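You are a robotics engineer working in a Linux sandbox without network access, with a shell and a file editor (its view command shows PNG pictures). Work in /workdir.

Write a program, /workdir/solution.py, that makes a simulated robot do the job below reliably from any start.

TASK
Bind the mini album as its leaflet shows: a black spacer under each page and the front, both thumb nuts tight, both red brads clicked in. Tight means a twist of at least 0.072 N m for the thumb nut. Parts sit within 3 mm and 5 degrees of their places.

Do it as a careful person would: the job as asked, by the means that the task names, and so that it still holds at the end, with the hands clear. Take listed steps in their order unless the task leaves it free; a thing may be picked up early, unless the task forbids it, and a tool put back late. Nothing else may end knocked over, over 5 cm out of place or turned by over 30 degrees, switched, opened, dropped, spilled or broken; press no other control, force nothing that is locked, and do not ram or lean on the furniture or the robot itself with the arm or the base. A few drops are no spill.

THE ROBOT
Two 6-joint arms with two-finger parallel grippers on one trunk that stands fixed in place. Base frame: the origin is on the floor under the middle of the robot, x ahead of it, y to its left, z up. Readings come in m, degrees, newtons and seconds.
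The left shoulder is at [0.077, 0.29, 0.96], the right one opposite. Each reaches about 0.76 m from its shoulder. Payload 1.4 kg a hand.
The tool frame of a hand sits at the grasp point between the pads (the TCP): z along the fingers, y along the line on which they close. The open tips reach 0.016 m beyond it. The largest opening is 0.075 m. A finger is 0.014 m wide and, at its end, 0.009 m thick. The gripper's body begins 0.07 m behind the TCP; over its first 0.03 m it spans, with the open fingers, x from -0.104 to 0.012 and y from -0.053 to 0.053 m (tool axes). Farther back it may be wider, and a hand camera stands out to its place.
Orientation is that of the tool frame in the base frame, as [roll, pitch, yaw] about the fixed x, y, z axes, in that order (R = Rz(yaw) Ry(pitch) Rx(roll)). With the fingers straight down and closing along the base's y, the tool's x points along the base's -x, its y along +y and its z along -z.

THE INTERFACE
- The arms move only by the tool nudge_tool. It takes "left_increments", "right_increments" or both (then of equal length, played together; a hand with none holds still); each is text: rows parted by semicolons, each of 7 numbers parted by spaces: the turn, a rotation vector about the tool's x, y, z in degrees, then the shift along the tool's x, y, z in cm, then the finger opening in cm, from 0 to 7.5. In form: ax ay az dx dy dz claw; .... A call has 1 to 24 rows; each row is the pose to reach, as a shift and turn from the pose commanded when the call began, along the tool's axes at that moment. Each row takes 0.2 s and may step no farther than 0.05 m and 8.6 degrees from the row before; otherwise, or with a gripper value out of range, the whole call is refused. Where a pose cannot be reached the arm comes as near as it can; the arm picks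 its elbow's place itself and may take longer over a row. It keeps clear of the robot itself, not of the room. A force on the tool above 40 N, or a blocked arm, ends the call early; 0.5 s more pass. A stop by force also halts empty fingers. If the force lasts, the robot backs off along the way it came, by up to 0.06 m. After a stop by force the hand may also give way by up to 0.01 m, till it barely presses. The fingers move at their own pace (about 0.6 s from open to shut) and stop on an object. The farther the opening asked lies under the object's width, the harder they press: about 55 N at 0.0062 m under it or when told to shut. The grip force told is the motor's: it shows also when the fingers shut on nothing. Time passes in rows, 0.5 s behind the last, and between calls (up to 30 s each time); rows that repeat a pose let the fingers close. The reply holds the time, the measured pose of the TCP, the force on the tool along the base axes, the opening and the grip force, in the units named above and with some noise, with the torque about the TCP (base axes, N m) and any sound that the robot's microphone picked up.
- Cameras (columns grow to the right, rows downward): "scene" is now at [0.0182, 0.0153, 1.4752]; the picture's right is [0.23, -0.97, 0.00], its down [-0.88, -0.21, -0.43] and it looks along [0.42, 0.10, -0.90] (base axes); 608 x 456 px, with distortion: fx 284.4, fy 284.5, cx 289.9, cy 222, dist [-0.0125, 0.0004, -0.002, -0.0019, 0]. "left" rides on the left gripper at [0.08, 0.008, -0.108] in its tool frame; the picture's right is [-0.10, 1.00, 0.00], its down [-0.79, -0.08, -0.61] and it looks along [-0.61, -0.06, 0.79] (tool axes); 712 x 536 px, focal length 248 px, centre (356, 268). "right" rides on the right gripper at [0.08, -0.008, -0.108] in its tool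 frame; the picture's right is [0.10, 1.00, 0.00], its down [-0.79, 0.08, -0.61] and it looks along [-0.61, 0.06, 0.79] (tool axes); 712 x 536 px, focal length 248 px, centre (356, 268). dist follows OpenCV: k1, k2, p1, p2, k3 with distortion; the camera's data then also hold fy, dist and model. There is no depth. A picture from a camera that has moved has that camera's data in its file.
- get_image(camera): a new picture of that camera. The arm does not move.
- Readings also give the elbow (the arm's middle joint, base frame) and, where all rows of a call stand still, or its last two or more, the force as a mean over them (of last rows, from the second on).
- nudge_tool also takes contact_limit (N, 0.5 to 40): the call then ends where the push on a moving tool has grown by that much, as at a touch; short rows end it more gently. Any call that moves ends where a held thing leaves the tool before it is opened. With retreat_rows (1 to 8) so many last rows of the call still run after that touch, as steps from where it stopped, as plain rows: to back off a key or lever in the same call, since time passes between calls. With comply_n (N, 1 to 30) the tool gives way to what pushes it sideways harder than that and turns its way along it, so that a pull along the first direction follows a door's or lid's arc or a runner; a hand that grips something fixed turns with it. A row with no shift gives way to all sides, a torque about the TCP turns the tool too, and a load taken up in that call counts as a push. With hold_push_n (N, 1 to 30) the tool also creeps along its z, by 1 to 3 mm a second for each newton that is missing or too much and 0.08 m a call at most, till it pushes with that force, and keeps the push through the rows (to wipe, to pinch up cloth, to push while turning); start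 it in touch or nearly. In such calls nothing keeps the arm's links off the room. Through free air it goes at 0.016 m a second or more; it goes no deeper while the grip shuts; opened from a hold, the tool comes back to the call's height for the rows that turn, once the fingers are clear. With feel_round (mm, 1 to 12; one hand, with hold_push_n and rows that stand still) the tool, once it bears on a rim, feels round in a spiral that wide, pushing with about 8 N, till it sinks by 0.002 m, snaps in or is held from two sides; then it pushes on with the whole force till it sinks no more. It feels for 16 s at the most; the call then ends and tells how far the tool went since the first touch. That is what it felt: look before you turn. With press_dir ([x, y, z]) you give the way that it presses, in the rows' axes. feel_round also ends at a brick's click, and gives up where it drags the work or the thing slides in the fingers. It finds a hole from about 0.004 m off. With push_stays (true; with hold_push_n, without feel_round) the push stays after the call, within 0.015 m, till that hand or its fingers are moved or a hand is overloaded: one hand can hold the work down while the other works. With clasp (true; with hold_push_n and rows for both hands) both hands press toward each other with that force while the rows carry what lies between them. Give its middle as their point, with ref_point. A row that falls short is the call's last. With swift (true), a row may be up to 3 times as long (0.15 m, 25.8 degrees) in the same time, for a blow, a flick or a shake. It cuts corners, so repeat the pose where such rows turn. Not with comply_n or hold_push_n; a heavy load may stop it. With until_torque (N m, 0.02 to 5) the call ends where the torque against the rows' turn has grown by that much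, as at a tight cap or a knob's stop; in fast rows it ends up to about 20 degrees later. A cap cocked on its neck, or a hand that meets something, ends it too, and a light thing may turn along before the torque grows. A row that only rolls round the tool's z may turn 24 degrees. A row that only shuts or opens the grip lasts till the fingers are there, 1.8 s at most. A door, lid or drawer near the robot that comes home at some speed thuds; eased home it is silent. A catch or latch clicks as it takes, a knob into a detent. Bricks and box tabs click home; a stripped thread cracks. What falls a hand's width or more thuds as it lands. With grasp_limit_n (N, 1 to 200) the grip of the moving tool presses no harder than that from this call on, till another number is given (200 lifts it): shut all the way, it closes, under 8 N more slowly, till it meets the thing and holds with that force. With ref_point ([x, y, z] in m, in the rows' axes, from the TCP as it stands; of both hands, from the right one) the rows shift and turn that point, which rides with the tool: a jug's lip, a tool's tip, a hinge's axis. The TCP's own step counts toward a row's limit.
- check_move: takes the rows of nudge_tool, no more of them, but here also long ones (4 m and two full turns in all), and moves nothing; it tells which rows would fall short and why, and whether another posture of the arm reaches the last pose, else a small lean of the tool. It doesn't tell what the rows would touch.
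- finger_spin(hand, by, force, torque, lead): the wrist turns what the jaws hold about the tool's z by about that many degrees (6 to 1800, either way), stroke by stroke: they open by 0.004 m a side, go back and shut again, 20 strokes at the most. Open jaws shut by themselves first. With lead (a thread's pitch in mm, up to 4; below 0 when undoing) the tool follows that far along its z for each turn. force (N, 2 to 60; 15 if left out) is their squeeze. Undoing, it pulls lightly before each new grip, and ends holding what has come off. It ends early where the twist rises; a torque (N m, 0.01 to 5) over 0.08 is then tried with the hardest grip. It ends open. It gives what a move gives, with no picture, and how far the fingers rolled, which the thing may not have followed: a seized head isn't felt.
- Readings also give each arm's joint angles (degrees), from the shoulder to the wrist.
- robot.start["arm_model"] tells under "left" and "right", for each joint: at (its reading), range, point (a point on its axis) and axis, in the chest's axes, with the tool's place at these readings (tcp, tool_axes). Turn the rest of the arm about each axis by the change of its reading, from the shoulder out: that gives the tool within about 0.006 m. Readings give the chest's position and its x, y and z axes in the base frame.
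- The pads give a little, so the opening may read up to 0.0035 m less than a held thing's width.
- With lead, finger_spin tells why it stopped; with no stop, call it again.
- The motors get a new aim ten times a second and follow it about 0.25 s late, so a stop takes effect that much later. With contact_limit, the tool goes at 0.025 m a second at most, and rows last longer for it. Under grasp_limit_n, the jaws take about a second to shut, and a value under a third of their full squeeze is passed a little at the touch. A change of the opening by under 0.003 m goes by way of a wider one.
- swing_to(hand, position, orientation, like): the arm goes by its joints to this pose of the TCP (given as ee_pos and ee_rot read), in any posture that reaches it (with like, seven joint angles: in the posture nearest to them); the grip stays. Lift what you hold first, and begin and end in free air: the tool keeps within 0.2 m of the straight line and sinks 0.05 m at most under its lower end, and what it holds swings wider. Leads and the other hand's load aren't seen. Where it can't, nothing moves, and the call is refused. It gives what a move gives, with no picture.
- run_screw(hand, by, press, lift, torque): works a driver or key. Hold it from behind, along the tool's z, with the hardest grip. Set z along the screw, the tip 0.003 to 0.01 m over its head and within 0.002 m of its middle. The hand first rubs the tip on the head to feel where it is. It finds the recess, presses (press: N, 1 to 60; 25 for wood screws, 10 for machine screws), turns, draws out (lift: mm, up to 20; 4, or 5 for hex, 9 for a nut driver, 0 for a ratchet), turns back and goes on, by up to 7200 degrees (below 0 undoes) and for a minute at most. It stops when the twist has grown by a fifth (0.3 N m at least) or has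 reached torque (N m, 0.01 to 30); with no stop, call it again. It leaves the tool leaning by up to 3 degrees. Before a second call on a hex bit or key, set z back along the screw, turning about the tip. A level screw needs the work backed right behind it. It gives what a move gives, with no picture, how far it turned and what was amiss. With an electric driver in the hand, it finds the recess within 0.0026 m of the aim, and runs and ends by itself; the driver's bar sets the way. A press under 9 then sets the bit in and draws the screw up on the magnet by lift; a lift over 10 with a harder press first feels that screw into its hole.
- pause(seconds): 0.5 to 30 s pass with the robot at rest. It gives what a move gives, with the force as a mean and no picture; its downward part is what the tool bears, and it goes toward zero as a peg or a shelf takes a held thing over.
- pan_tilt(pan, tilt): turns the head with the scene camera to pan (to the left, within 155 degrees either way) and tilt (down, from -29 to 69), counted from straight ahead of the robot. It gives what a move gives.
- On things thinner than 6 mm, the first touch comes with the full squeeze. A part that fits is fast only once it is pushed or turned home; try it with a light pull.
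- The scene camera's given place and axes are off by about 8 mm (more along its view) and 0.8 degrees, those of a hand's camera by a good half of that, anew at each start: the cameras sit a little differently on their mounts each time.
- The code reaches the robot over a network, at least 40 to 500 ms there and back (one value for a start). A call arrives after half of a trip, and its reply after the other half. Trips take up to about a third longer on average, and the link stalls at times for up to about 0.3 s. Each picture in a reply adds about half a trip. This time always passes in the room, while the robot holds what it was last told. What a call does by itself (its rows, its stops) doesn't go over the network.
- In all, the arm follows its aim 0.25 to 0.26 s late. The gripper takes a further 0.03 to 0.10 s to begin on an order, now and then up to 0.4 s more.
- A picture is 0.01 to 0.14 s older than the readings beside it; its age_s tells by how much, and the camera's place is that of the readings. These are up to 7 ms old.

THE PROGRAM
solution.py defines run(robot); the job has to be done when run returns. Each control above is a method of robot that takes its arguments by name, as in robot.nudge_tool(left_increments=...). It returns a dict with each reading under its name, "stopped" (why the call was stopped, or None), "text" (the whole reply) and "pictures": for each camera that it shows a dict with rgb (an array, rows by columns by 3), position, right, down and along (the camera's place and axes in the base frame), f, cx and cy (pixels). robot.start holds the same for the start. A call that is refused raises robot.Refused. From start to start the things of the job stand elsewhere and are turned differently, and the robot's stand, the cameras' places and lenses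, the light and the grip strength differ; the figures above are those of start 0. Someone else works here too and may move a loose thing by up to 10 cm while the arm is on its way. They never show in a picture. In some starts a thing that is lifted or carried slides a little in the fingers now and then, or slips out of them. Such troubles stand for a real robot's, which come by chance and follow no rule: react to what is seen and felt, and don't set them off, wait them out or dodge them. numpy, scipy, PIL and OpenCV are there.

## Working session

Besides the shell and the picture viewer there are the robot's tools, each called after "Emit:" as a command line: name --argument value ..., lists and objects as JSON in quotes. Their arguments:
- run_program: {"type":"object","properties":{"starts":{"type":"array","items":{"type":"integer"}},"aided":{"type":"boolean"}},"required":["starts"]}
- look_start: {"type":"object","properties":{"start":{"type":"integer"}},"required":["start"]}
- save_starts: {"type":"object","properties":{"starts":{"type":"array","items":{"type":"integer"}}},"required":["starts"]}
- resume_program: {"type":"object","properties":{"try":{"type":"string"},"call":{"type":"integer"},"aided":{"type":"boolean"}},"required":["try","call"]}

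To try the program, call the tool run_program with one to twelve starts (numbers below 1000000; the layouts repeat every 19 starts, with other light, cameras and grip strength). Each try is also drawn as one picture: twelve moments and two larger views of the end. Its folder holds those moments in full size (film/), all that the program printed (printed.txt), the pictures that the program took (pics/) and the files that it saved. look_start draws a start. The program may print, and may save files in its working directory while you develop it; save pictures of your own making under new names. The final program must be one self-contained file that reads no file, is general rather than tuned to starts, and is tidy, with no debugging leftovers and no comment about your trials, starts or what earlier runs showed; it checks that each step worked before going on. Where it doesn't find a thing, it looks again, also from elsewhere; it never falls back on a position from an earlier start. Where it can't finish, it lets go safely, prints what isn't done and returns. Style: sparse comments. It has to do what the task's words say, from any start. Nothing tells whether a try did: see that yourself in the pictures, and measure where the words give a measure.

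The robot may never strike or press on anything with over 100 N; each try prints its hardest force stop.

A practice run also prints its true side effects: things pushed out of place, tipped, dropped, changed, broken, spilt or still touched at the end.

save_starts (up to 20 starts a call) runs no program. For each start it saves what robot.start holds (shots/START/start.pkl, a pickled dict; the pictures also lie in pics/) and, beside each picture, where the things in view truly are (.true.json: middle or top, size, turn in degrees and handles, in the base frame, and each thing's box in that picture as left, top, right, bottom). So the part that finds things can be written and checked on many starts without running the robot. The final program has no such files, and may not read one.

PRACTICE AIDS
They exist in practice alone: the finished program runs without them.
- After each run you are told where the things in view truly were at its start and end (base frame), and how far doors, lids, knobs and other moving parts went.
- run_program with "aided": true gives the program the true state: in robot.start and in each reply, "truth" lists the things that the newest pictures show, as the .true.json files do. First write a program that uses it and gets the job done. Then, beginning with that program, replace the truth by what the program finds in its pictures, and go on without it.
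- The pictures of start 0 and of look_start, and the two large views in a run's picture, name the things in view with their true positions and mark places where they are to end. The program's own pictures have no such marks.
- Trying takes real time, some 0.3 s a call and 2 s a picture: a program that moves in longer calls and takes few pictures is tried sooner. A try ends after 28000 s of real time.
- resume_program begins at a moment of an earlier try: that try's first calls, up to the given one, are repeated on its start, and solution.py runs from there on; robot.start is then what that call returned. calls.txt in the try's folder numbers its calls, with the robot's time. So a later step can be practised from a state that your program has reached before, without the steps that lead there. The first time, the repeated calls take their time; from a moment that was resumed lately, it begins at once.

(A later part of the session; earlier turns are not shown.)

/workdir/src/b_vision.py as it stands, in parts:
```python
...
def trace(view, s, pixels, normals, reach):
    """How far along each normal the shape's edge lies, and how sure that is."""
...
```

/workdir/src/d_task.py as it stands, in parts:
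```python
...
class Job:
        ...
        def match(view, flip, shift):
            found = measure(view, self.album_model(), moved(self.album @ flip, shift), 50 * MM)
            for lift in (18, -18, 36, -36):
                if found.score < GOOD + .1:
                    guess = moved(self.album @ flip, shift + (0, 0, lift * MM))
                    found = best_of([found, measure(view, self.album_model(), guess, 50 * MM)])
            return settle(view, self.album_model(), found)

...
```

Emit:
run_program --starts '[95,96,97,98,99,100,101,102]' --aided true

```text
start 95: the program ran to its end; ended at 1163 s after 576 calls; force stops 3, the hardest at 58 N; side effects: none; picture: runs/025_start95/film.png
truly, at the start (base frame, m): spacer strip middle [0.412, 0.16, 0.76], turned 38.0 degrees; album page middle [0.259, 0.115, 0.761], turned -143.0 degrees; spacer strip middle [0.441, 0.123, 0.76], turned 38.0 degrees; album page middle [0.59, -0.182, 0.761], turned 58.0 degrees; spacer strip middle [0.47, 0.086, 0.76], turned 38.0 degrees; album page middle [0.514, -0.134, 0.761], turned 58.0 degrees; spacer strip middle [0.498, 0.049, 0.76], turned 38.0 degrees; album page middle [0.206, 0.188, 0.761], turned -143.0 degrees; spacer strip middle [0.527, 0.012, 0.76], turned 38.0 degrees; album front middle [0.328, 0.275, 0.759], turned -45.0 degrees; thumb nut middle [0.578, -0.046, 0.752], turned -148.0 degrees; berry brad middle [0.624, -0.009, 0.757], turned -148.0 degrees; thumb nut middle [0.683, -0.138, 0.752], turned -134.0 degrees; berry brad middle [0.65, -0.052, 0.757], turned -148.0 degrees; page rest middle [0.233, 0.152, 0.751], turned -53.0 degrees; cover rest middle [0.328, 0.275, 0.751], turned 45.0 degrees
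truly, at the end (base frame, m): spacer strip middle [0.397, 0.065, 0.753], turned -12.0 degrees; album page middle [0.376, -0.025, 0.767], turned -45.0 degrees; spacer strip middle [0.391, -0.011, 0.779], turned -45.0 degrees; album page middle [0.377, -0.025, 0.772], turned -45.0 degrees; spacer strip middle [0.391, -0.01, 0.774], turned -45.0 degrees; album page middle [0.377, -0.025, 0.778], turned -45.0 degrees; album page middle [0.376, -0.025, 0.784], turned -45.0 degrees; spacer strip middle [0.392, -0.011, 0.762], turned -45.0 degrees; album front middle [0.328, 0.275, 0.759], turned -45.0 degrees; thumb nut middle [0.582, -0.05, 0.752], turned -155.0 degrees; berry brad middle [0.624, -0.009, 0.757], turned -148.0 degrees; thumb nut middle [0.683, -0.138, 0.752], turned -134.0 degrees; berry brad middle [0.65, -0.052, 0.757], turned -148.0 degrees; red gift box right lid wing middle [0.205, 0.432, 0.746], turned to 0.0 degrees (shut 90.0, open 0.0); cover rest middle [0.328, 0.275, 0.751], turned 45.0 degrees; red gift box lid middle [0.14, 0.494, 0.746], turned to -0.0 degrees (shut 90.0, open 0.0)
truly, parts that move: red gift box right lid wing turns from 90 (shut) to 0 (open) degrees: 0 at the start, 0 to 0 on the way, 0 at the end; red gift box right back ear turns from 90 (shut) to 0 (open) degrees: 0 at the start, 0 to 0 on the way, 0 at the end; red gift box lid turns from 90 (shut) to 0 (open) degrees: -0 at the start, -0 to -0 on the way, -0 at the end
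DROP spacer 10 192; .
DROP red 3 314; .
DROP spacer 2 431; .
DROP cream 13 571; .
a pose is out of reach
DROP green 11 783; .
DROP spacer 10 923; .
the spacer lies out of reach
the spacer lies out of reach
something is in the way of the fingers
the spacer lies out of reach
the spacer lies out of reach
the spacer lies out of reach
the spacer lies out of reach
the spacer lies out of reach
the left arm was stopped: stopped in row 5 (left hand): the arm was blocked (hand on something outside); the commanded pose is now the measured one
the left arm was stopped: stopped in row 5 (left hand): the arm was blocked (hand on something outside); the commanded pose is now the measured one
the spacer lies out of reach
the spacer lies out of reach
the spacer lies out of reach
the right arm was stopped: stopped in row 4 (right hand): the force on the tool passed its limit at 45 N (the readings are from after the stop); the commanded pose is now the measured one
the right arm was stopped: stopped in row 4 (right hand): the force on the tool passed its limit at 58 N (the readings are from after the stop); the commanded pose is now the measured one
the right arm was stopped: stopped in row 4 (right hand): the force on the tool passed its limit at 46 N (the readings are from after the stop); the commanded pose is now the measured one
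the spacer is not fitted
Not done: spacer, front, nut, nut, brad, brad

start 96: the program ran to its end; ended at 1064 s after 620 calls; force stops 0; side effects: none; picture: runs/025_start96/film.png
truly, at the start (base frame, m): spacer strip middle [0.414, 0.131, 0.76], turned 45.0 degrees; album page middle [0.276, 0.109, 0.761], turned -144.0 degrees; spacer strip middle [0.447, 0.098, 0.76], turned 45.0 degrees; album page middle [0.59, -0.218, 0.761], turned 53.0 degrees; spacer strip middle [0.481, 0.065, 0.76], turned 45.0 degrees; album page middle [0.518, -0.164, 0.761], turned 53.0 degrees; spacer strip middle [0.514, 0.031, 0.76], turned 45.0 degrees; album page middle [0.223, 0.181, 0.761], turned -144.0 degrees; spacer strip middle [0.547, -0.002, 0.76], turned 45.0 degrees; album front middle [0.321, 0.259, 0.759], turned -38.0 degrees; thumb nut middle [0.599, -0.039, 0.752], turned -105.0 degrees; berry brad middle [0.634, -0.072, 0.757], turned -131.0 degrees; thumb nut middle [0.59, -0.096, 0.752], turned -135.0 degrees; berry brad middle [0.671, -0.105, 0.757], turned -131.0 degrees; page rest middle [0.249, 0.145, 0.751], turned -54.0 degrees; album back middle [0.377, -0.026, 0.778], turned -45.0 degrees
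truly, at the end (base frame, m): spacer strip middle [0.39, -0.012, 0.785], turned -45.0 degrees; album page middle [0.376, -0.026, 0.767], turned -46.0 degrees; spacer strip middle [0.39, -0.011, 0.779], turned -45.0 degrees; album page middle [0.376, -0.027, 0.772], turned -45.0 degrees; spacer strip middle [0.391, -0.012, 0.774], turned -45.0 degrees; album page middle [0.377, -0.026, 0.778], turned -45.0 degrees; spacer strip middle [0.39, -0.011, 0.768], turned -46.0 degrees; album page middle [0.377, -0.027, 0.784], turned -45.0 degrees; spacer strip middle [0.391, -0.012, 0.762], turned -45.0 degrees; album front middle [0.376, -0.026, 0.789], turned -45.0 degrees; thumb nut middle [0.599, -0.039, 0.752], turned -105.0 degrees; album back middle [0.376, -0.026, 0.778], turned -45.0 degrees; spacer rest middle [0.484, 0.069, 0.751], turned -44.0 degrees; page rest middle [0.251, 0.142, 0.751], turned -54.0 degrees; page rest middle [0.554, -0.191, 0.751], turned -37.0 degrees; cover rest middle [0.321, 0.259, 0.751], turned 52.0 degrees
truly, parts that move: red gift box right lid wing turns from 90 (shut) to 0 (open) degrees: 0 at the start, 0 to 0 on the way, 0 at the end; red gift box lid turns from 90 (shut) to 0 (open) degrees: -0 at the start, -0 to -0 on the way, -0 at the end; red gift box right inner wall turns from 90 (shut) to 0 (open) degrees: 0 at the start, 0 to 0 on the way, 0 at the end; red gift box tuck flap turns from 90 (shut) to 0 (open) degrees: -0 at the start, -0 to -0 on the way, -0 at the end; red gift box right back ear turns from 90 (shut) to 0 (open) degrees: 0 at the start, 0 to 0 on the way, 0 at the end
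DROP spacer 14 91; .
something is in the way of the fingers
the right arm falls short of a pose
something is in the way of the fingers
DROP spacer 12 339; .
DROP spacer 12 497; .
DROP spacer 7 671; .
DROP green 7 825; .
DROP front 20 972; .
cap; left 4

start 97: the program ran to its end; ended at 1025 s after 567 calls; force stops 0; side effects: none; picture: runs/025_start97/film.png
truly, at the start (base frame, m): spacer strip middle [0.404, 0.128, 0.76], turned 45.0 degrees; album page middle [0.282, 0.093, 0.761], turned -135.0 degrees; spacer strip middle [0.437, 0.095, 0.76], turned 45.0 degrees; album page middle [0.585, -0.208, 0.761], turned 52.0 degrees; spacer strip middle [0.47, 0.062, 0.76], turned 45.0 degrees; album page middle [0.514, -0.153, 0.761], turned 52.0 degrees; spacer strip middle [0.504, 0.029, 0.76], turned 45.0 degrees; album page middle [0.219, 0.157, 0.761], turned -135.0 degrees; spacer strip middle [0.537, -0.004, 0.76], turned 45.0 degrees; album front middle [0.327, 0.229, 0.759], turned -29.0 degrees; thumb nut middle [0.619, -0.065, 0.752], turned -148.0 degrees; berry brad middle [0.635, -0.005, 0.757], turned -140.0 degrees; thumb nut middle [0.646, -0.097, 0.752], turned -113.0 degrees; berry brad middle [0.667, -0.044, 0.757], turned -140.0 degrees; cover rest middle [0.327, 0.229, 0.751], turned 61.0 degrees; album back middle [0.377, -0.026, 0.778], turned -45.0 degrees
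truly, at the end (base frame, m): spacer strip middle [0.386, -0.02, 0.791], turned -45.0 degrees; album page middle [0.376, -0.026, 0.767], turned -45.0 degrees; spacer strip middle [0.391, -0.011, 0.779], turned -45.0 degrees; album page middle [0.376, -0.026, 0.772], turned -45.0 degrees; spacer strip middle [0.39, -0.011, 0.774], turned 135.0 degrees; album page middle [0.376, -0.026, 0.778], turned -45.0 degrees; spacer strip middle [0.39, -0.012, 0.768], turned 135.0 degrees; album page middle [0.376, -0.026, 0.784], turned -45.0 degrees; spacer strip middle [0.391, -0.011, 0.762], turned 135.0 degrees; album front middle [0.327, 0.229, 0.759], turned -29.0 degrees; thumb nut middle [0.619, -0.065, 0.752], turned -148.0 degrees; berry brad middle [0.635, -0.005, 0.757], turned -140.0 degrees; thumb nut middle [0.646, -0.097, 0.752], turned -113.0 degrees; red gift box right lid wing middle [0.205, 0.432, 0.746], turned to 0.0 degrees (shut 90.0, open 0.0); red gift box lid middle [0.14, 0.494, 0.746], turned to -0.0 degrees (shut 90.0, open 0.0); cover rest middle [0.327, 0.229, 0.751], turned 61.0 degrees
truly, parts that move: red gift box right lid wing turns from 90 (shut) to 0 (open) degrees: 0 at the start, 0 to 0 on the way, 0 at the end; red gift box lid turns from 90 (shut) to 0 (open) degrees: -0 at the start, -0 to -0 on the way, -0 at the end; red gift box right back ear turns from 90 (shut) to 0 (open) degrees: 0 at the start, 0 to 0 on the way, 0 at the end; red gift box right inner wall turns from 90 (shut) to 0 (open) degrees: 0 at the start, 0 to 0 on the way, 0 at the end
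DROP spacer 11 99; .
DROP blue 11 204; .
DROP spacer 11 315; .
DROP cream 15 512; .
DROP spacer 5 614; .
DROP spacer 19 813; .
the spacer lies out of reach
the spacer lies out of reach
the spacer lies out of reach
the spacer lies out of reach
the spacer lies out of reach
the spacer lies out of reach
the spacer lies out of reach
the spacer lies out of reach
the spacer lies out of reach
the spacer lies out of reach
the spacer lies out of reach
the spacer lies out of reach
the spacer lies out of reach
the spacer lies out of reach
the spacer lies out of reach
the spacer lies out of reach
the spacer lies out of reach
the spacer lies out of reach
the spacer lies out of reach
the spacer is not fitted
Not done: spacer, front, nut, nut, brad, brad

start 98: the program ran to its end; ended at 1305 s after 627 calls; force stops 0; side effects: none; picture: runs/025_start98/film.png
truly, at the start (base frame, m): spacer strip middle [0.411, 0.158, 0.76], turned 40.0 degrees; album page middle [0.268, 0.111, 0.761], turned -138.0 degrees; spacer strip middle [0.441, 0.122, 0.76], turned 40.0 degrees; album page middle [0.556, -0.195, 0.761], turned 50.0 degrees; spacer strip middle [0.471, 0.086, 0.76], turned 40.0 degrees; album page middle [0.487, -0.137, 0.761], turned 50.0 degrees; spacer strip middle [0.501, 0.05, 0.76], turned 40.0 degrees; album page middle [0.208, 0.178, 0.761], turned -138.0 degrees; spacer strip middle [0.532, 0.014, 0.76], turned 40.0 degrees; album front middle [0.3, 0.264, 0.759], turned -51.0 degrees; thumb nut middle [0.592, -0.1, 0.752], turned -112.0 degrees; berry brad middle [0.637, -0.021, 0.757], turned -139.0 degrees; thumb nut middle [0.652, -0.123, 0.752], turned -115.0 degrees; berry brad middle [0.67, -0.059, 0.757], turned -139.0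 degrees; page rest middle [0.238, 0.144, 0.751], turned -48.0 degrees; album back middle [0.377, -0.026, 0.778], turned -45.0 degrees
truly, at the end (base frame, m): spacer strip middle [0.391, -0.012, 0.785], turned -45.0 degrees; album page middle [0.376, -0.026, 0.767], turned -45.0 degrees; spacer strip middle [0.391, -0.011, 0.779], turned -45.0 degrees; album page middle [0.376, -0.026, 0.772], turned -45.0 degrees; spacer strip middle [0.391, -0.012, 0.774], turned -45.0 degrees; album page middle [0.377, -0.026, 0.778], turned -45.0 degrees; spacer strip middle [0.391, -0.011, 0.768], turned -45.0 degrees; album page middle [0.376, -0.026, 0.784], turned -45.0 degrees; spacer strip middle [0.392, -0.011, 0.762], turned -45.0 degrees; album front middle [0.378, -0.026, 0.789], turned -45.0 degrees; thumb nut middle [0.592, -0.1, 0.752], turned -112.0 degrees; berry brad middle [0.637, -0.021, 0.757], turned -139.0 degrees; album back middle [0.377, -0.026, 0.778], turned -45.0 degrees; spacer rest middle [0.471, 0.086, 0.751], turned -50.0 degrees; page rest middle [0.522, -0.166, 0.751], turned -40.0 degrees; page rest middle [0.238, 0.145, 0.751], turned -48.0 degrees
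truly, parts that move: red gift box right lid wing turns from 90 (shut) to 0 (open) degrees: 0 at the start, 0 to 0 on the way, 0 at the end; red gift box right back ear turns from 90 (shut) to 0 (open) degrees: 0 at the start, 0 to 0 on the way, 0 at the end; red gift box right inner wall turns from 90 (shut) to 0 (open) degrees: 0 at the start, 0 to 0 on the way, 0 at the end; red gift box lid turns from 90 (shut) to 0 (open) degrees: -0 at the start, -0 to -0 on the way, -0 at the end; red gift box tuck flap turns from 90 (shut) to 0 (open) degrees: -0 at the start, -0 to -0 on the way, -0 at the end; red gift box right wall top turns from 90 (shut) to 0 (open) degrees: -0 at the start, -0 to -0 on the way, -0 at the end
DROP spacer 7 229; .
DROP spacer 16 414; .
DROP cream 21 548; .
DROP spacer 11 693; .
DROP green 6 870; .
something is in the way of the fingers
DROP front 19 1134; .
cap; left 4

start 99: the program ran to its end; ended at 1043 s after 546 calls; force stops 0; side effects: none; picture: runs/025_start99/film.png
truly, at the start (base frame, m): spacer strip middle [0.398, 0.142, 0.76], turned 51.0 degrees; album page middle [0.276, 0.13, 0.761], turned -129.0 degrees; spacer strip middle [0.434, 0.112, 0.76], turned 51.0 degrees; album page middle [0.574, -0.19, 0.761], turned 41.0 degrees; spacer strip middle [0.471, 0.083, 0.76], turned 51.0 degrees; album page middle [0.514, -0.123, 0.761], turned 41.0 degrees; spacer strip middle [0.507, 0.053, 0.76], turned 51.0 degrees; album page middle [0.206, 0.187, 0.761], turned -129.0 degrees; spacer strip middle [0.543, 0.023, 0.76], turned 51.0 degrees; album front middle [0.33, 0.281, 0.759], turned -74.0 degrees; thumb nut middle [0.582, -0.061, 0.752], turned -139.0 degrees; berry brad middle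 [0.617, 0.001, 0.757], turned -145.0 degrees; thumb nut middle [0.679, -0.113, 0.752], turned -117.0 degrees; berry brad middle [0.646, -0.04, 0.757], turned -145.0 degrees; page rest middle [0.241, 0.158, 0.751], turned -39.0 degrees; album back middle [0.377, -0.026, 0.778], turned -45.0 degrees
truly, at the end (base frame, m): spacer strip middle [0.391, -0.012, 0.785], turned -45.0 degrees; album page middle [0.376, -0.025, 0.767], turned -45.0 degrees; album page middle [0.376, -0.025, 0.772], turned -45.0 degrees; spacer strip middle [0.39, -0.011, 0.774], turned -45.0 degrees; album page middle [0.377, -0.027, 0.778], turned -45.0 degrees; spacer strip middle [0.391, -0.011, 0.768], turned -45.0 degrees; album page middle [0.376, -0.026, 0.784], turned -45.0 degrees; spacer strip middle [0.391, -0.011, 0.762], turned -45.0 degrees; album front middle [0.376, -0.025, 0.789], turned -45.0 degrees; berry brad middle [0.617, 0.001, 0.757], turned -145.0 degrees; album back middle [0.376, -0.026, 0.778], turned -45.0 degrees; spacer rest middle [0.471, 0.083, 0.751], turned -39.0 degrees; page rest middle [0.544, -0.156, 0.751], turned -48.0 degrees; page rest middle [0.241, 0.158, 0.751], turned -39.0 degrees; brad block middle [0.631, -0.019, 0.75], turned -55.0 degrees; cover rest middle [0.33, 0.281, 0.751], turned 16.0 degrees
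truly, parts that move: red gift box right lid wing turns from 90 (shut) to 0 (open) degrees: 0 at the start, 0 to 0 on the way, 0 at the end; red gift box right back ear turns from 90 (shut) to 0 (open) degrees: 0 at the start, 0 to 0 on the way, 0 at the end; red gift box right inner wall turns from 90 (shut) to 0 (open) degrees: 0 at the start, 0 to 0 on the way, 0 at the end
DROP spacer 2 102; .
DROP blue 12 209; .
DROP spacer 9 445; .
DROP cream 11 558; .
DROP green 10 774; .
DROP front 16 937; .
cap; left 4

start 100: the program ran to its end; ended at 1012 s after 578 calls; force stops 0; side effects: none; picture: runs/025_start100/film.png
truly, at the start (base frame, m): spacer strip middle [0.427, 0.142, 0.76], turned 48.0 degrees; album page middle [0.282, 0.1, 0.761], turned -126.0 degrees; spacer strip middle [0.461, 0.11, 0.76], turned 48.0 degrees; album page middle [0.591, -0.221, 0.761], turned 40.0 degrees; spacer strip middle [0.496, 0.078, 0.76], turned 48.0 degrees; album page middle [0.534, -0.152, 0.761], turned 40.0 degrees; spacer strip middle [0.531, 0.047, 0.76], turned 48.0 degrees; album page middle [0.209, 0.152, 0.761], turned -126.0 degrees; spacer strip middle [0.566, 0.015, 0.76], turned 48.0 degrees; album front middle [0.328, 0.228, 0.759], turned -44.0 degrees; thumb nut middle [0.506, -0.051, 0.752], turned -121.0 degrees; berry brad middle [0.689, -0.055, 0.757], turned -141.0 degrees; thumb nut middle [0.678, -0.125, 0.752], turned -127.0 degrees; berry brad middle [0.721, -0.094, 0.757], turned -141.0 degrees; album back middle [0.377, -0.026, 0.778], turned -45.0 degrees; page rest middle [0.245, 0.126, 0.751], turned -36.0 degrees
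truly, at the end (base frame, m): spacer strip middle [0.391, -0.011, 0.785], turned -45.0 degrees; album page middle [0.377, -0.026, 0.767], turned -45.0 degrees; album page middle [0.377, -0.025, 0.772], turned -45.0 degrees; spacer strip middle [0.391, -0.011, 0.774], turned -45.0 degrees; album page middle [0.376, -0.026, 0.778], turned -45.0 degrees; spacer strip middle [0.391, -0.011, 0.768], turned -45.0 degrees; album page middle [0.377, -0.025, 0.784], turned -45.0 degrees; spacer strip middle [0.392, -0.011, 0.762], turned -45.0 degrees; album front middle [0.377, -0.025, 0.789], turned -45.0 degrees; thumb nut middle [0.506, -0.051, 0.752], turned -121.0 degrees; berry brad middle [0.689, -0.055, 0.757], turned -141.0 degrees; album back middle [0.377, -0.026, 0.778], turned -45.0 degrees; spacer rest middle [0.496, 0.078, 0.751], turned -42.0 degrees; page rest middle [0.245, 0.126, 0.751], turned -36.0 degrees; page rest middle [0.563, -0.186, 0.751], turned -50.0 degrees; cover rest middle [0.328, 0.228, 0.751], turned 46.0 degrees
truly, parts that move: red gift box right lid wing turns from 90 (shut) to 0 (open) degrees: 0 at the start, 0 to 0 on the way, 0 at the end; red gift box right back ear turns from 90 (shut) to 0 (open) degrees: 0 at the start, 0 to 0 on the way, 0 at the end; red gift box right inner wall turns from 90 (shut) to 0 (open) degrees: 0 at the start, 0 to 0 on the way, 0 at the end; red gift box lid turns from 90 (shut) to 0 (open) degrees: -0 at the start, -0 to -0 on the way, -0 at the end
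DROP spacer 7 92; .
DROP spacer 21 281; .
DROP cream 11 505; .
DROP green 9 691; .
DROP spacer 17 806; .
DROP front 10 936; .
cap; left 4

start 101: the program ran to its end; ended at 1077 s after 579 calls; force stops 0; side effects: none; picture: runs/025_start101/film.png
truly, at the start (base frame, m): spacer strip middle [0.42, 0.136, 0.76], turned 45.0 degrees; album page middle [0.266, 0.115, 0.761], turned -136.0 degrees; spacer strip middle [0.453, 0.103, 0.76], turned 45.0 degrees; album page middle [0.572, -0.21, 0.761], turned 42.0 degrees; spacer strip middle [0.487, 0.07, 0.76], turned 45.0 degrees; album page middle [0.512, -0.143, 0.761], turned 42.0 degrees; spacer strip middle [0.52, 0.036, 0.76], turned 45.0 degrees; album page middle [0.203, 0.18, 0.761], turned -136.0 degrees; spacer strip middle [0.553, 0.003, 0.76], turned 45.0 degrees; album front middle [0.343, 0.235, 0.759], turned -54.0 degrees; thumb nut middle [0.599, -0.056, 0.752], turned -131.0 degrees; berry brad middle [0.619, -0.106, 0.757], turned -119.0 degrees; thumb nut middle [0.626, 0.015, 0.752], turned -122.0 degrees; berry brad middle [0.662, -0.131, 0.757], turned -119.0 degrees; album back middle [0.377, -0.026, 0.778], turned -45.0 degrees; page rest middle [0.234, 0.147, 0.751], turned -46.0 degrees
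truly, at the end (base frame, m): spacer strip middle [0.391, -0.011, 0.785], turned -45.0 degrees; album page middle [0.377, -0.026, 0.767], turned -45.0 degrees; spacer strip middle [0.391, -0.01, 0.779], turned -45.0 degrees; album page middle [0.377, -0.026, 0.772], turned -45.0 degrees; spacer strip middle [0.392, -0.011, 0.774], turned -45.0 degrees; album page middle [0.377, -0.025, 0.778], turned -45.0 degrees; spacer strip middle [0.391, -0.011, 0.768], turned -45.0 degrees; album page middle [0.376, -0.025, 0.784], turned -45.0 degrees; spacer strip middle [0.391, -0.011, 0.762], turned -45.0 degrees; album front middle [0.376, -0.025, 0.789], turned -45.0 degrees; thumb nut middle [0.626, 0.015, 0.752], turned -122.0 degrees; album back middle [0.377, -0.025, 0.778], turned -45.0 degrees; spacer rest middle [0.487, 0.069, 0.751], turned -45.0 degrees; page rest middle [0.235, 0.148, 0.751], turned -46.0 degrees; page rest middle [0.542, -0.176, 0.751], turned -48.0 degrees; cover rest middle [0.343, 0.235, 0.751], turned 36.0 degrees
truly, parts that move: red gift box right lid wing turns from 90 (shut) to 0 (open) degrees: 0 at the start, 0 to 0 on the way, 0 at the end; red gift box right back ear turns from 90 (shut) to 0 (open) degrees: 0 at the start, 0 to 0 on the way, 0 at the end; red gift box lid turns from 90 (shut) to 0 (open) degrees: -0 at the start, -0 to -0 on the way, -0 at the end; red gift box right inner wall turns from 90 (shut) to 0 (open) degrees: 0 at the start, 0 to 0 on the way, 0 at the end; red gift box tuck flap turns from 90 (shut) to 0 (open) degrees: -0 at the start, -0 to -0 on the way, -0 at the end; red gift box right wall top turns from 90 (shut) to 0 (open) degrees: -0 at the start, -0 to -0 on the way, -0 at the end
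DROP spacer 12 91; .
DROP spacer 4 256; .
DROP red 12 372; .
DROP spacer 6 576; .
DROP green 7 726; .
DROP spacer 19 832; .
cap; left 4

start 102: the program ran to its end; ended at 1022 s after 548 calls; force stops 0; side effects: none; picture: runs/025_start102/film.png
truly, at the start (base frame, m): spacer strip middle [0.422, 0.133, 0.76], turned 48.0 degrees; album page middle [0.257, 0.102, 0.761], turned -153.0 degrees; spacer strip middle [0.458, 0.102, 0.76], turned 48.0 degrees; album page middle [0.579, -0.232, 0.761], turned 46.0 degrees; spacer strip middle [0.493, 0.071, 0.76], turned 48.0 degrees; album page middle [0.514, -0.169, 0.761], turned 46.0 degrees; spacer strip middle [0.528, 0.04, 0.76], turned 48.0 degrees; album page middle [0.217, 0.183, 0.761], turned -153.0 degrees; spacer strip middle [0.563, 0.008, 0.76], turned 48.0 degrees; album front middle [0.339, 0.239, 0.759], turned -36.0 degrees; thumb nut middle [0.486, -0.093, 0.752], turned -125.0 degrees; berry brad middle [0.679, -0.069, 0.757], turned -114.0 degrees; thumb nut middle [0.608, -0.128, 0.752], turned -150.0 degrees; berry brad middle [0.724, -0.09, 0.757], turned -114.0 degrees; page rest middle [0.237, 0.142, 0.751], turned -63.0 degrees; cover rest middle [0.339, 0.239, 0.751], turned 54.0 degrees
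truly, at the end (base frame, m): spacer strip middle [0.391, -0.011, 0.785], turned -45.0 degrees; album page middle [0.377, -0.026, 0.767], turned -45.0 degrees; spacer strip middle [0.391, -0.011, 0.779], turned -45.0 degrees; album page middle [0.377, -0.026, 0.772], turned -45.0 degrees; spacer strip middle [0.392, -0.011, 0.774], turned -45.0 degrees; album page middle [0.377, -0.025, 0.778], turned -45.0 degrees; spacer strip middle [0.391, -0.011, 0.768], turned -45.0 degrees; album page middle [0.376, -0.025, 0.784], turned -45.0 degrees; spacer strip middle [0.391, -0.011, 0.762], turned -45.0 degrees; album front middle [0.376, -0.026, 0.789], turned -45.0 degrees; thumb nut middle [0.486, -0.093, 0.752], turned -125.0 degrees; album back middle [0.377, -0.026, 0.778], turned -45.0 degrees; spacer rest middle [0.493, 0.071, 0.751], turned -42.0 degrees; page rest middle [0.239, 0.139, 0.751], turned -63.0 degrees; page rest middle [0.547, -0.2, 0.751], turned -44.0 degrees; cover rest middle [0.339, 0.239, 0.751], turned 54.0 degrees
truly, parts that move: red gift box right lid wing turns from 90 (shut) to 0 (open) degrees: 0 at the start, 0 to 0 on the way, 0 at the end; red gift box right inner wall turns from 90 (shut) to 0 (open) degrees: 0 at the start, 0 to 0 on the way, 0 at the end; red gift box lid turns from 90 (shut) to 0 (open) degrees: -0 at the start, -0 to -0 on the way, -0 at the end; red gift box right back ear turns from 90 (shut) to 0 (open) degrees: 0 at the start, 0 to 0 on the way, 0 at the end; red gift box tuck flap turns from 90 (shut) to 0 (open) degrees: -0 at the start, -0 to -0 on the way, -0 at the end
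DROP blue 17 148; .
DROP spacer 2 264; .
DROP spacer 5 431; .
DROP cream 11 542; .
DROP green 5 764; .
DROP front 17 923; .
cap; left 4
```

```bash
cd /workdir; cat > dv.sh <<'EOF'
#!/bin/bash
sed 's/  */ /g; s/\[ /[/g; s/ \]/]/g' runs/$1/trace.txt | awk -v a=$2 -v b=$3 '$1+0>=a&&$1+0<=b' | grep "DROP\|plan -> [a-z]\|aslant\|sight ->\|go TROUBLE\|play TROUBLE\|take TROUBLE\|DRAG\|SHIFT\|take ->\|grip -> w [0-9]*\.[0-9] f [2-5]\|seated" | sed 's/==== //; s/ -> / /; s/ (right hand)//; s/ (left hand)//' | cut -c1-${4:-100}
EOF
chmod +x dv.sh; ./dv.sh 025_start95 923 1200 | head -60; echo; ./dv.sh 025_start97 813 860
```

```text
 923 grip w 0.1 f 42.4
 923 DROP spacer 10
 926 aslant o128 [396.4 59. 766.6] yaw -11.5 lean 8.8 score 1.00 agree 1.00
 926 plan spacer w16 cost 6 left grip [-4. 0. 13.] tilt 15
 933 sight True [393.7 59.8 766.8] yaw -11.3 lean 7.8
 935 sight True [393.6 59.5 766.4] yaw -11.2 lean 7.2
 941 grip w 2.6 f 55.0
 942 take False
 942 plan spacer w16 cost 18 left grip [-4. 0. 13.] tilt 15
 944 sight False [393.6 59.5 766.4] yaw -11.2 lean 7.2
 944 take False
 948 aslant o132 [405.5 62.7 736.9] yaw -12.1 lean 87.2 score 0.99 agree 1.00
 948 aslant o132 [379.4 68. 759.9] yaw 167.2 lean 88.2 score 0.88 agree 0.91
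 948 plan spacer w16 cost 20 left grip [-5. 0. 13.] tilt 20
 958 sight False [405.5 62.7 736.9] yaw -12.1 lean 87.2
 958 take False
 967 aslant o134 [423.3 50.4 756.2] yaw 165.1 lean 73.9 score 0.85 agree 0.99
 967 aslant o134 [396.1 63. 770.9] yaw 166.3 lean 60.7 score 0.82 agree 1.00
 967 aslant o134 [385.3 30.1 750.5] yaw -45.8 lean 93.9 score 0.70 agree 1.00
 967 aslant o134 [373. 63.6 755.4] yaw 170.2 lean 59.5 score 0.74 agree 0.86
 967 drag DRAG
 973 aslant o135 [410.9 55.9 726.] yaw -12.6 lean 102.0 score 0.96 agree 1.00
 973 aslant o135 [415.8 51.3 747.4] yaw -14.8 lean 77.3 score 0.95 agree 1.00
 973 aslant o135 [373.4 62.3 753.7] yaw 167.2 lean 77.5 score 0.86 agree 0.88
 973 aslant o135 [379.1 39.4 785.4] yaw -45.5 lean 90.2 score 0.74 agree 1.00
 973 drag DRAG
 984 aslant o136 [403.7 62.3 755.6] yaw -12.5 lean 86.7 score 1.00 agree 1.00
 984 aslant o136 [428.3 52.1 759.] yaw -11.9 lean 91.0 score 0.97 agree 1.00
 984 aslant o136 [391.1 68. 691.8] yaw 166.5 lean 87.1 score 0.84 agree 1.00
 984 plan spacer w16 cost 22 left grip [-4. 0. 13.] tilt 15
 993 sight True [394.7 66.2 763.3] yaw -12.1 lean 77.7
 997 sight True [393. 64.1 759.3] yaw -13.0 lean 78.8
 1001 take TROUBLE something is in the way of the fingers
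 1004 drag DRAG
 1004 plan spacer w0 cost 35 left grip [-5. 0. 13.] tilt 20
 1007 sight True [394.9 61.1 762.2] yaw -11.2 lean 85.4
 1007 drag DRAG
 1007 plan spacer w0 cost 121 left grip [36. 0. 13.] tilt 15
 1015 sight True [395.7 64.3 759.2] yaw -12.5 lean 88.9
 1015 drag DRAG
 1027 aslant o141 [423. 46.9 744.9] yaw -20.3 lean 74.9 score 0.82 agree 1.00
 1027 aslant o141 [395.4 60.8 765.6] yaw 167.7 lean 62.1 score 0.90 agree 1.00
 1027 aslant o141 [390.2 15.6 731.7] yaw 134.0 lean 98.1 score 0.74 agree 1.00
 1027 aslant o141 [373.2 60.4 746.1] yaw 167.6 lean 57.6 score 0.76 agree 0.89
 1027 drag DRAG
 1032 aslant o142 [400.7 53.8 751.3] yaw -13.2 lean 74.8 score 0.98 agree 1.00
 1032 aslant o142 [422.4 -15. 738.6] yaw -46.2 lean 100.7 score 0.84 agree 1.00
 1032 aslant o142 [370.6 59.6 747.9] yaw 167.4 lean 74.7 score 0.85 agree 0.88
 1032 aslant o142 [385.3 26.6 745.9] yaw 134.4 lean 102.7 score 0.72 agree 1.00
 1032 drag DRAG
 1040 aslant o143 [390.9 66.6 733.] yaw -11.3 lean 86.6 score 0.99 agree 1.00
 1040 aslant o143 [407. 62.1 755.4] yaw 167.7 lean 86.7 score 0.99 agree 1.00
 1040 aslant o143 [441.7 52.1 749.7] yaw -11.2 lean 76.7 score 0.70 agree 0.94
 1040 drag DRAG
 1040 plan spacer w0 cost 28 left grip [-5. 0. 13.] tilt 20
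 1049 sight False [390.9 66.6 733.] yaw -11.3 lean 86.6
 1057 aslant o145 [402.1 56.3 736.7] yaw 167.6 lean 101.1 score 0.95 agree 1.00
 1057 aslant o145 [422.7 46.9 735.3] yaw -10.3 lean 82.0 score 0.89 agree 1.00
 1057 aslant o145 [373. 62.4 754.6] yaw 167.2 lean 78.3 score 0.86 agree 0.90
 1057 aslant o145 [385.6 29.5 777.7] yaw -48.4 lean 91.8 score 0.66 agree 0.92

 813 grip w 0.0 f 42.2
 813 DROP spacer 19
 822 aslant o126 [390. -25.2 796.8] yaw 134.2 lean 15.8 score 0.96 agree 1.00
 822 aslant o126 [389.8 -24.4 796.1] yaw 132.1 lean 18.3 score 0.95 agree 1.00
 822 aslant o126 [374.3 -6.1 793.6] yaw -46.0 lean 1.5 score 0.69 agree 0.83
 822 plan spacer w16 cost 12 right grip [5. -0. 13.] tilt 20
 829 sight True [388.5 -23.9 798.2] yaw 134.4 lean 10.0
 831 sight True [388.7 -23.8 796.9] yaw 134.3 lean 8.0
 836 grip w 2.6 f 54.8
 837 take False
 837 plan spacer w16 cost 12 right grip [-5. 0. 13.] tilt 20
 847 sight False [388.7 -23.8 796.9] yaw 134.3 lean 8.0
 847 take False
 851 aslant o130 [411. -1.2 722.] yaw -47.0 lean 17.2 score 0.71 agree 0.96
 851 aslant o130 [385. 15.3 741.2] yaw 127.7 lean 27.5 score 0.69 agree 0.96
 851 aslant o130 [369.1 33.8 736.] yaw -46.6 lean 20.9 score 0.65 agree 0.97
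 851 aslant o130 [420.9 -38.6 773.4] yaw 134.5 lean 29.4 score 0.60 agree 0.94
 851 drag DRAG
 858 aslant o131 [423.1 -8.2 724.9] yaw 134.0 lean 23.6 score 0.72 agree 0.98
 858 aslant o131 [429.3 -26.1 741.3] yaw -43.5 lean 17.5 score 0.73 agree 0.96
 858 aslant o131 [407.6 17.5 704.7] yaw -45.4 lean 2.6 score 0.68 agree 0.96
 858 drag DRAG
```

```bash
cd /workdir; cat > an93.py <<'EOF'
import sys,re,glob
for d in sorted(glob.glob('runs/%s_start*'%sys.argv[1]),key=lambda d:int(d.split('start')[1])):
    out=[];cur=None
    for l in open(d+'/trace.txt'):
        m=re.match(r' *(\d+) ',l)
        if not m: continue
        t=int(m.group(1))
        if '==== DROP' in l: cur=dict(t=t,name=l.split()[3],k=l.split()[4],ev='');out.append(cur)
        elif cur is not None:
            if 'aslant' in l and 'none' in l: cur['ev']+='n'
            elif 'find ->' in l: cur['ev']+='f' if 'None' not in l else 'N'
            elif 'sight -> False' in l: cur['ev']+='s'
            elif 'take -> True' in l: cur['ev']+='T'
            elif 'take -> False' in l: cur['ev']+='x'
            elif 'DRAG' in l: cur['ev']+='D'
            elif 'SHIFT' in l: cur['ev']+='S'
            elif 'bind TROUBLE' in l and cur['t']!=t: cur['ev']+='!'
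            elif 'seated -> True' in l: cur['dt']=t-cur['t'];cur=None
    print(d.split('start')[1],' | '.join('%s@%d %s %s'%(c['name'][:3],c['t'],c['ev'][:24],c.get('dt','-')) for c in out))
EOF
python3 an93.py 025
```

```text
95 spa@192 fTT 98 | red@314 fTT 92 | spa@431 fxTT 109 | cre@571 fT!T 93 | gre@783 fTT 114 | spa@923 fxsxfsxfD!fD!f!DDD!fD!fD -
96 spa@91 fDf!!!DfTT 173 | spa@339 fTT 94 | spa@497 fTT 102 | spa@671 fTT 99 | gre@825 fTT 77 | fro@972 fTT 91
97 spa@99 fTT 69 | blu@204 fTT 88 | spa@315 fTT 70 | cre@512 fTT 82 | spa@614 fTT 92 | spa@813 fxsxfD!fD!fD!fD!fDsfD!fD -
98 spa@229 fTT 111 | spa@414 fTT 107 | cre@548 fTT 107 | spa@693 fTT 116 | gre@870 f!TSST 186 | fro@1134 fTT 170
99 spa@102 fTT 84 | blu@209 fTT 115 | spa@445 fTT 90 | cre@558 fTT 81 | gre@774 fTT 93 | fro@937 fTT 106
100 spa@92 fTT 89 | spa@281 fTT 96 | cre@505 fTT 73 | gre@691 fTT 85 | spa@806 fTT 111 | fro@936 fTT 76
101 spa@91 fTT 85 | spa@256 fTT 93 | red@372 fTT 77 | spa@576 fTT 84 | gre@726 fTT 84 | spa@832 fTTT 160
102 blu@148 fTT 84 | spa@264 fTT 89 | spa@431 fTT 89 | cre@542 fTT 97 | gre@764 fTT 95 | fro@923 fTT 98
```

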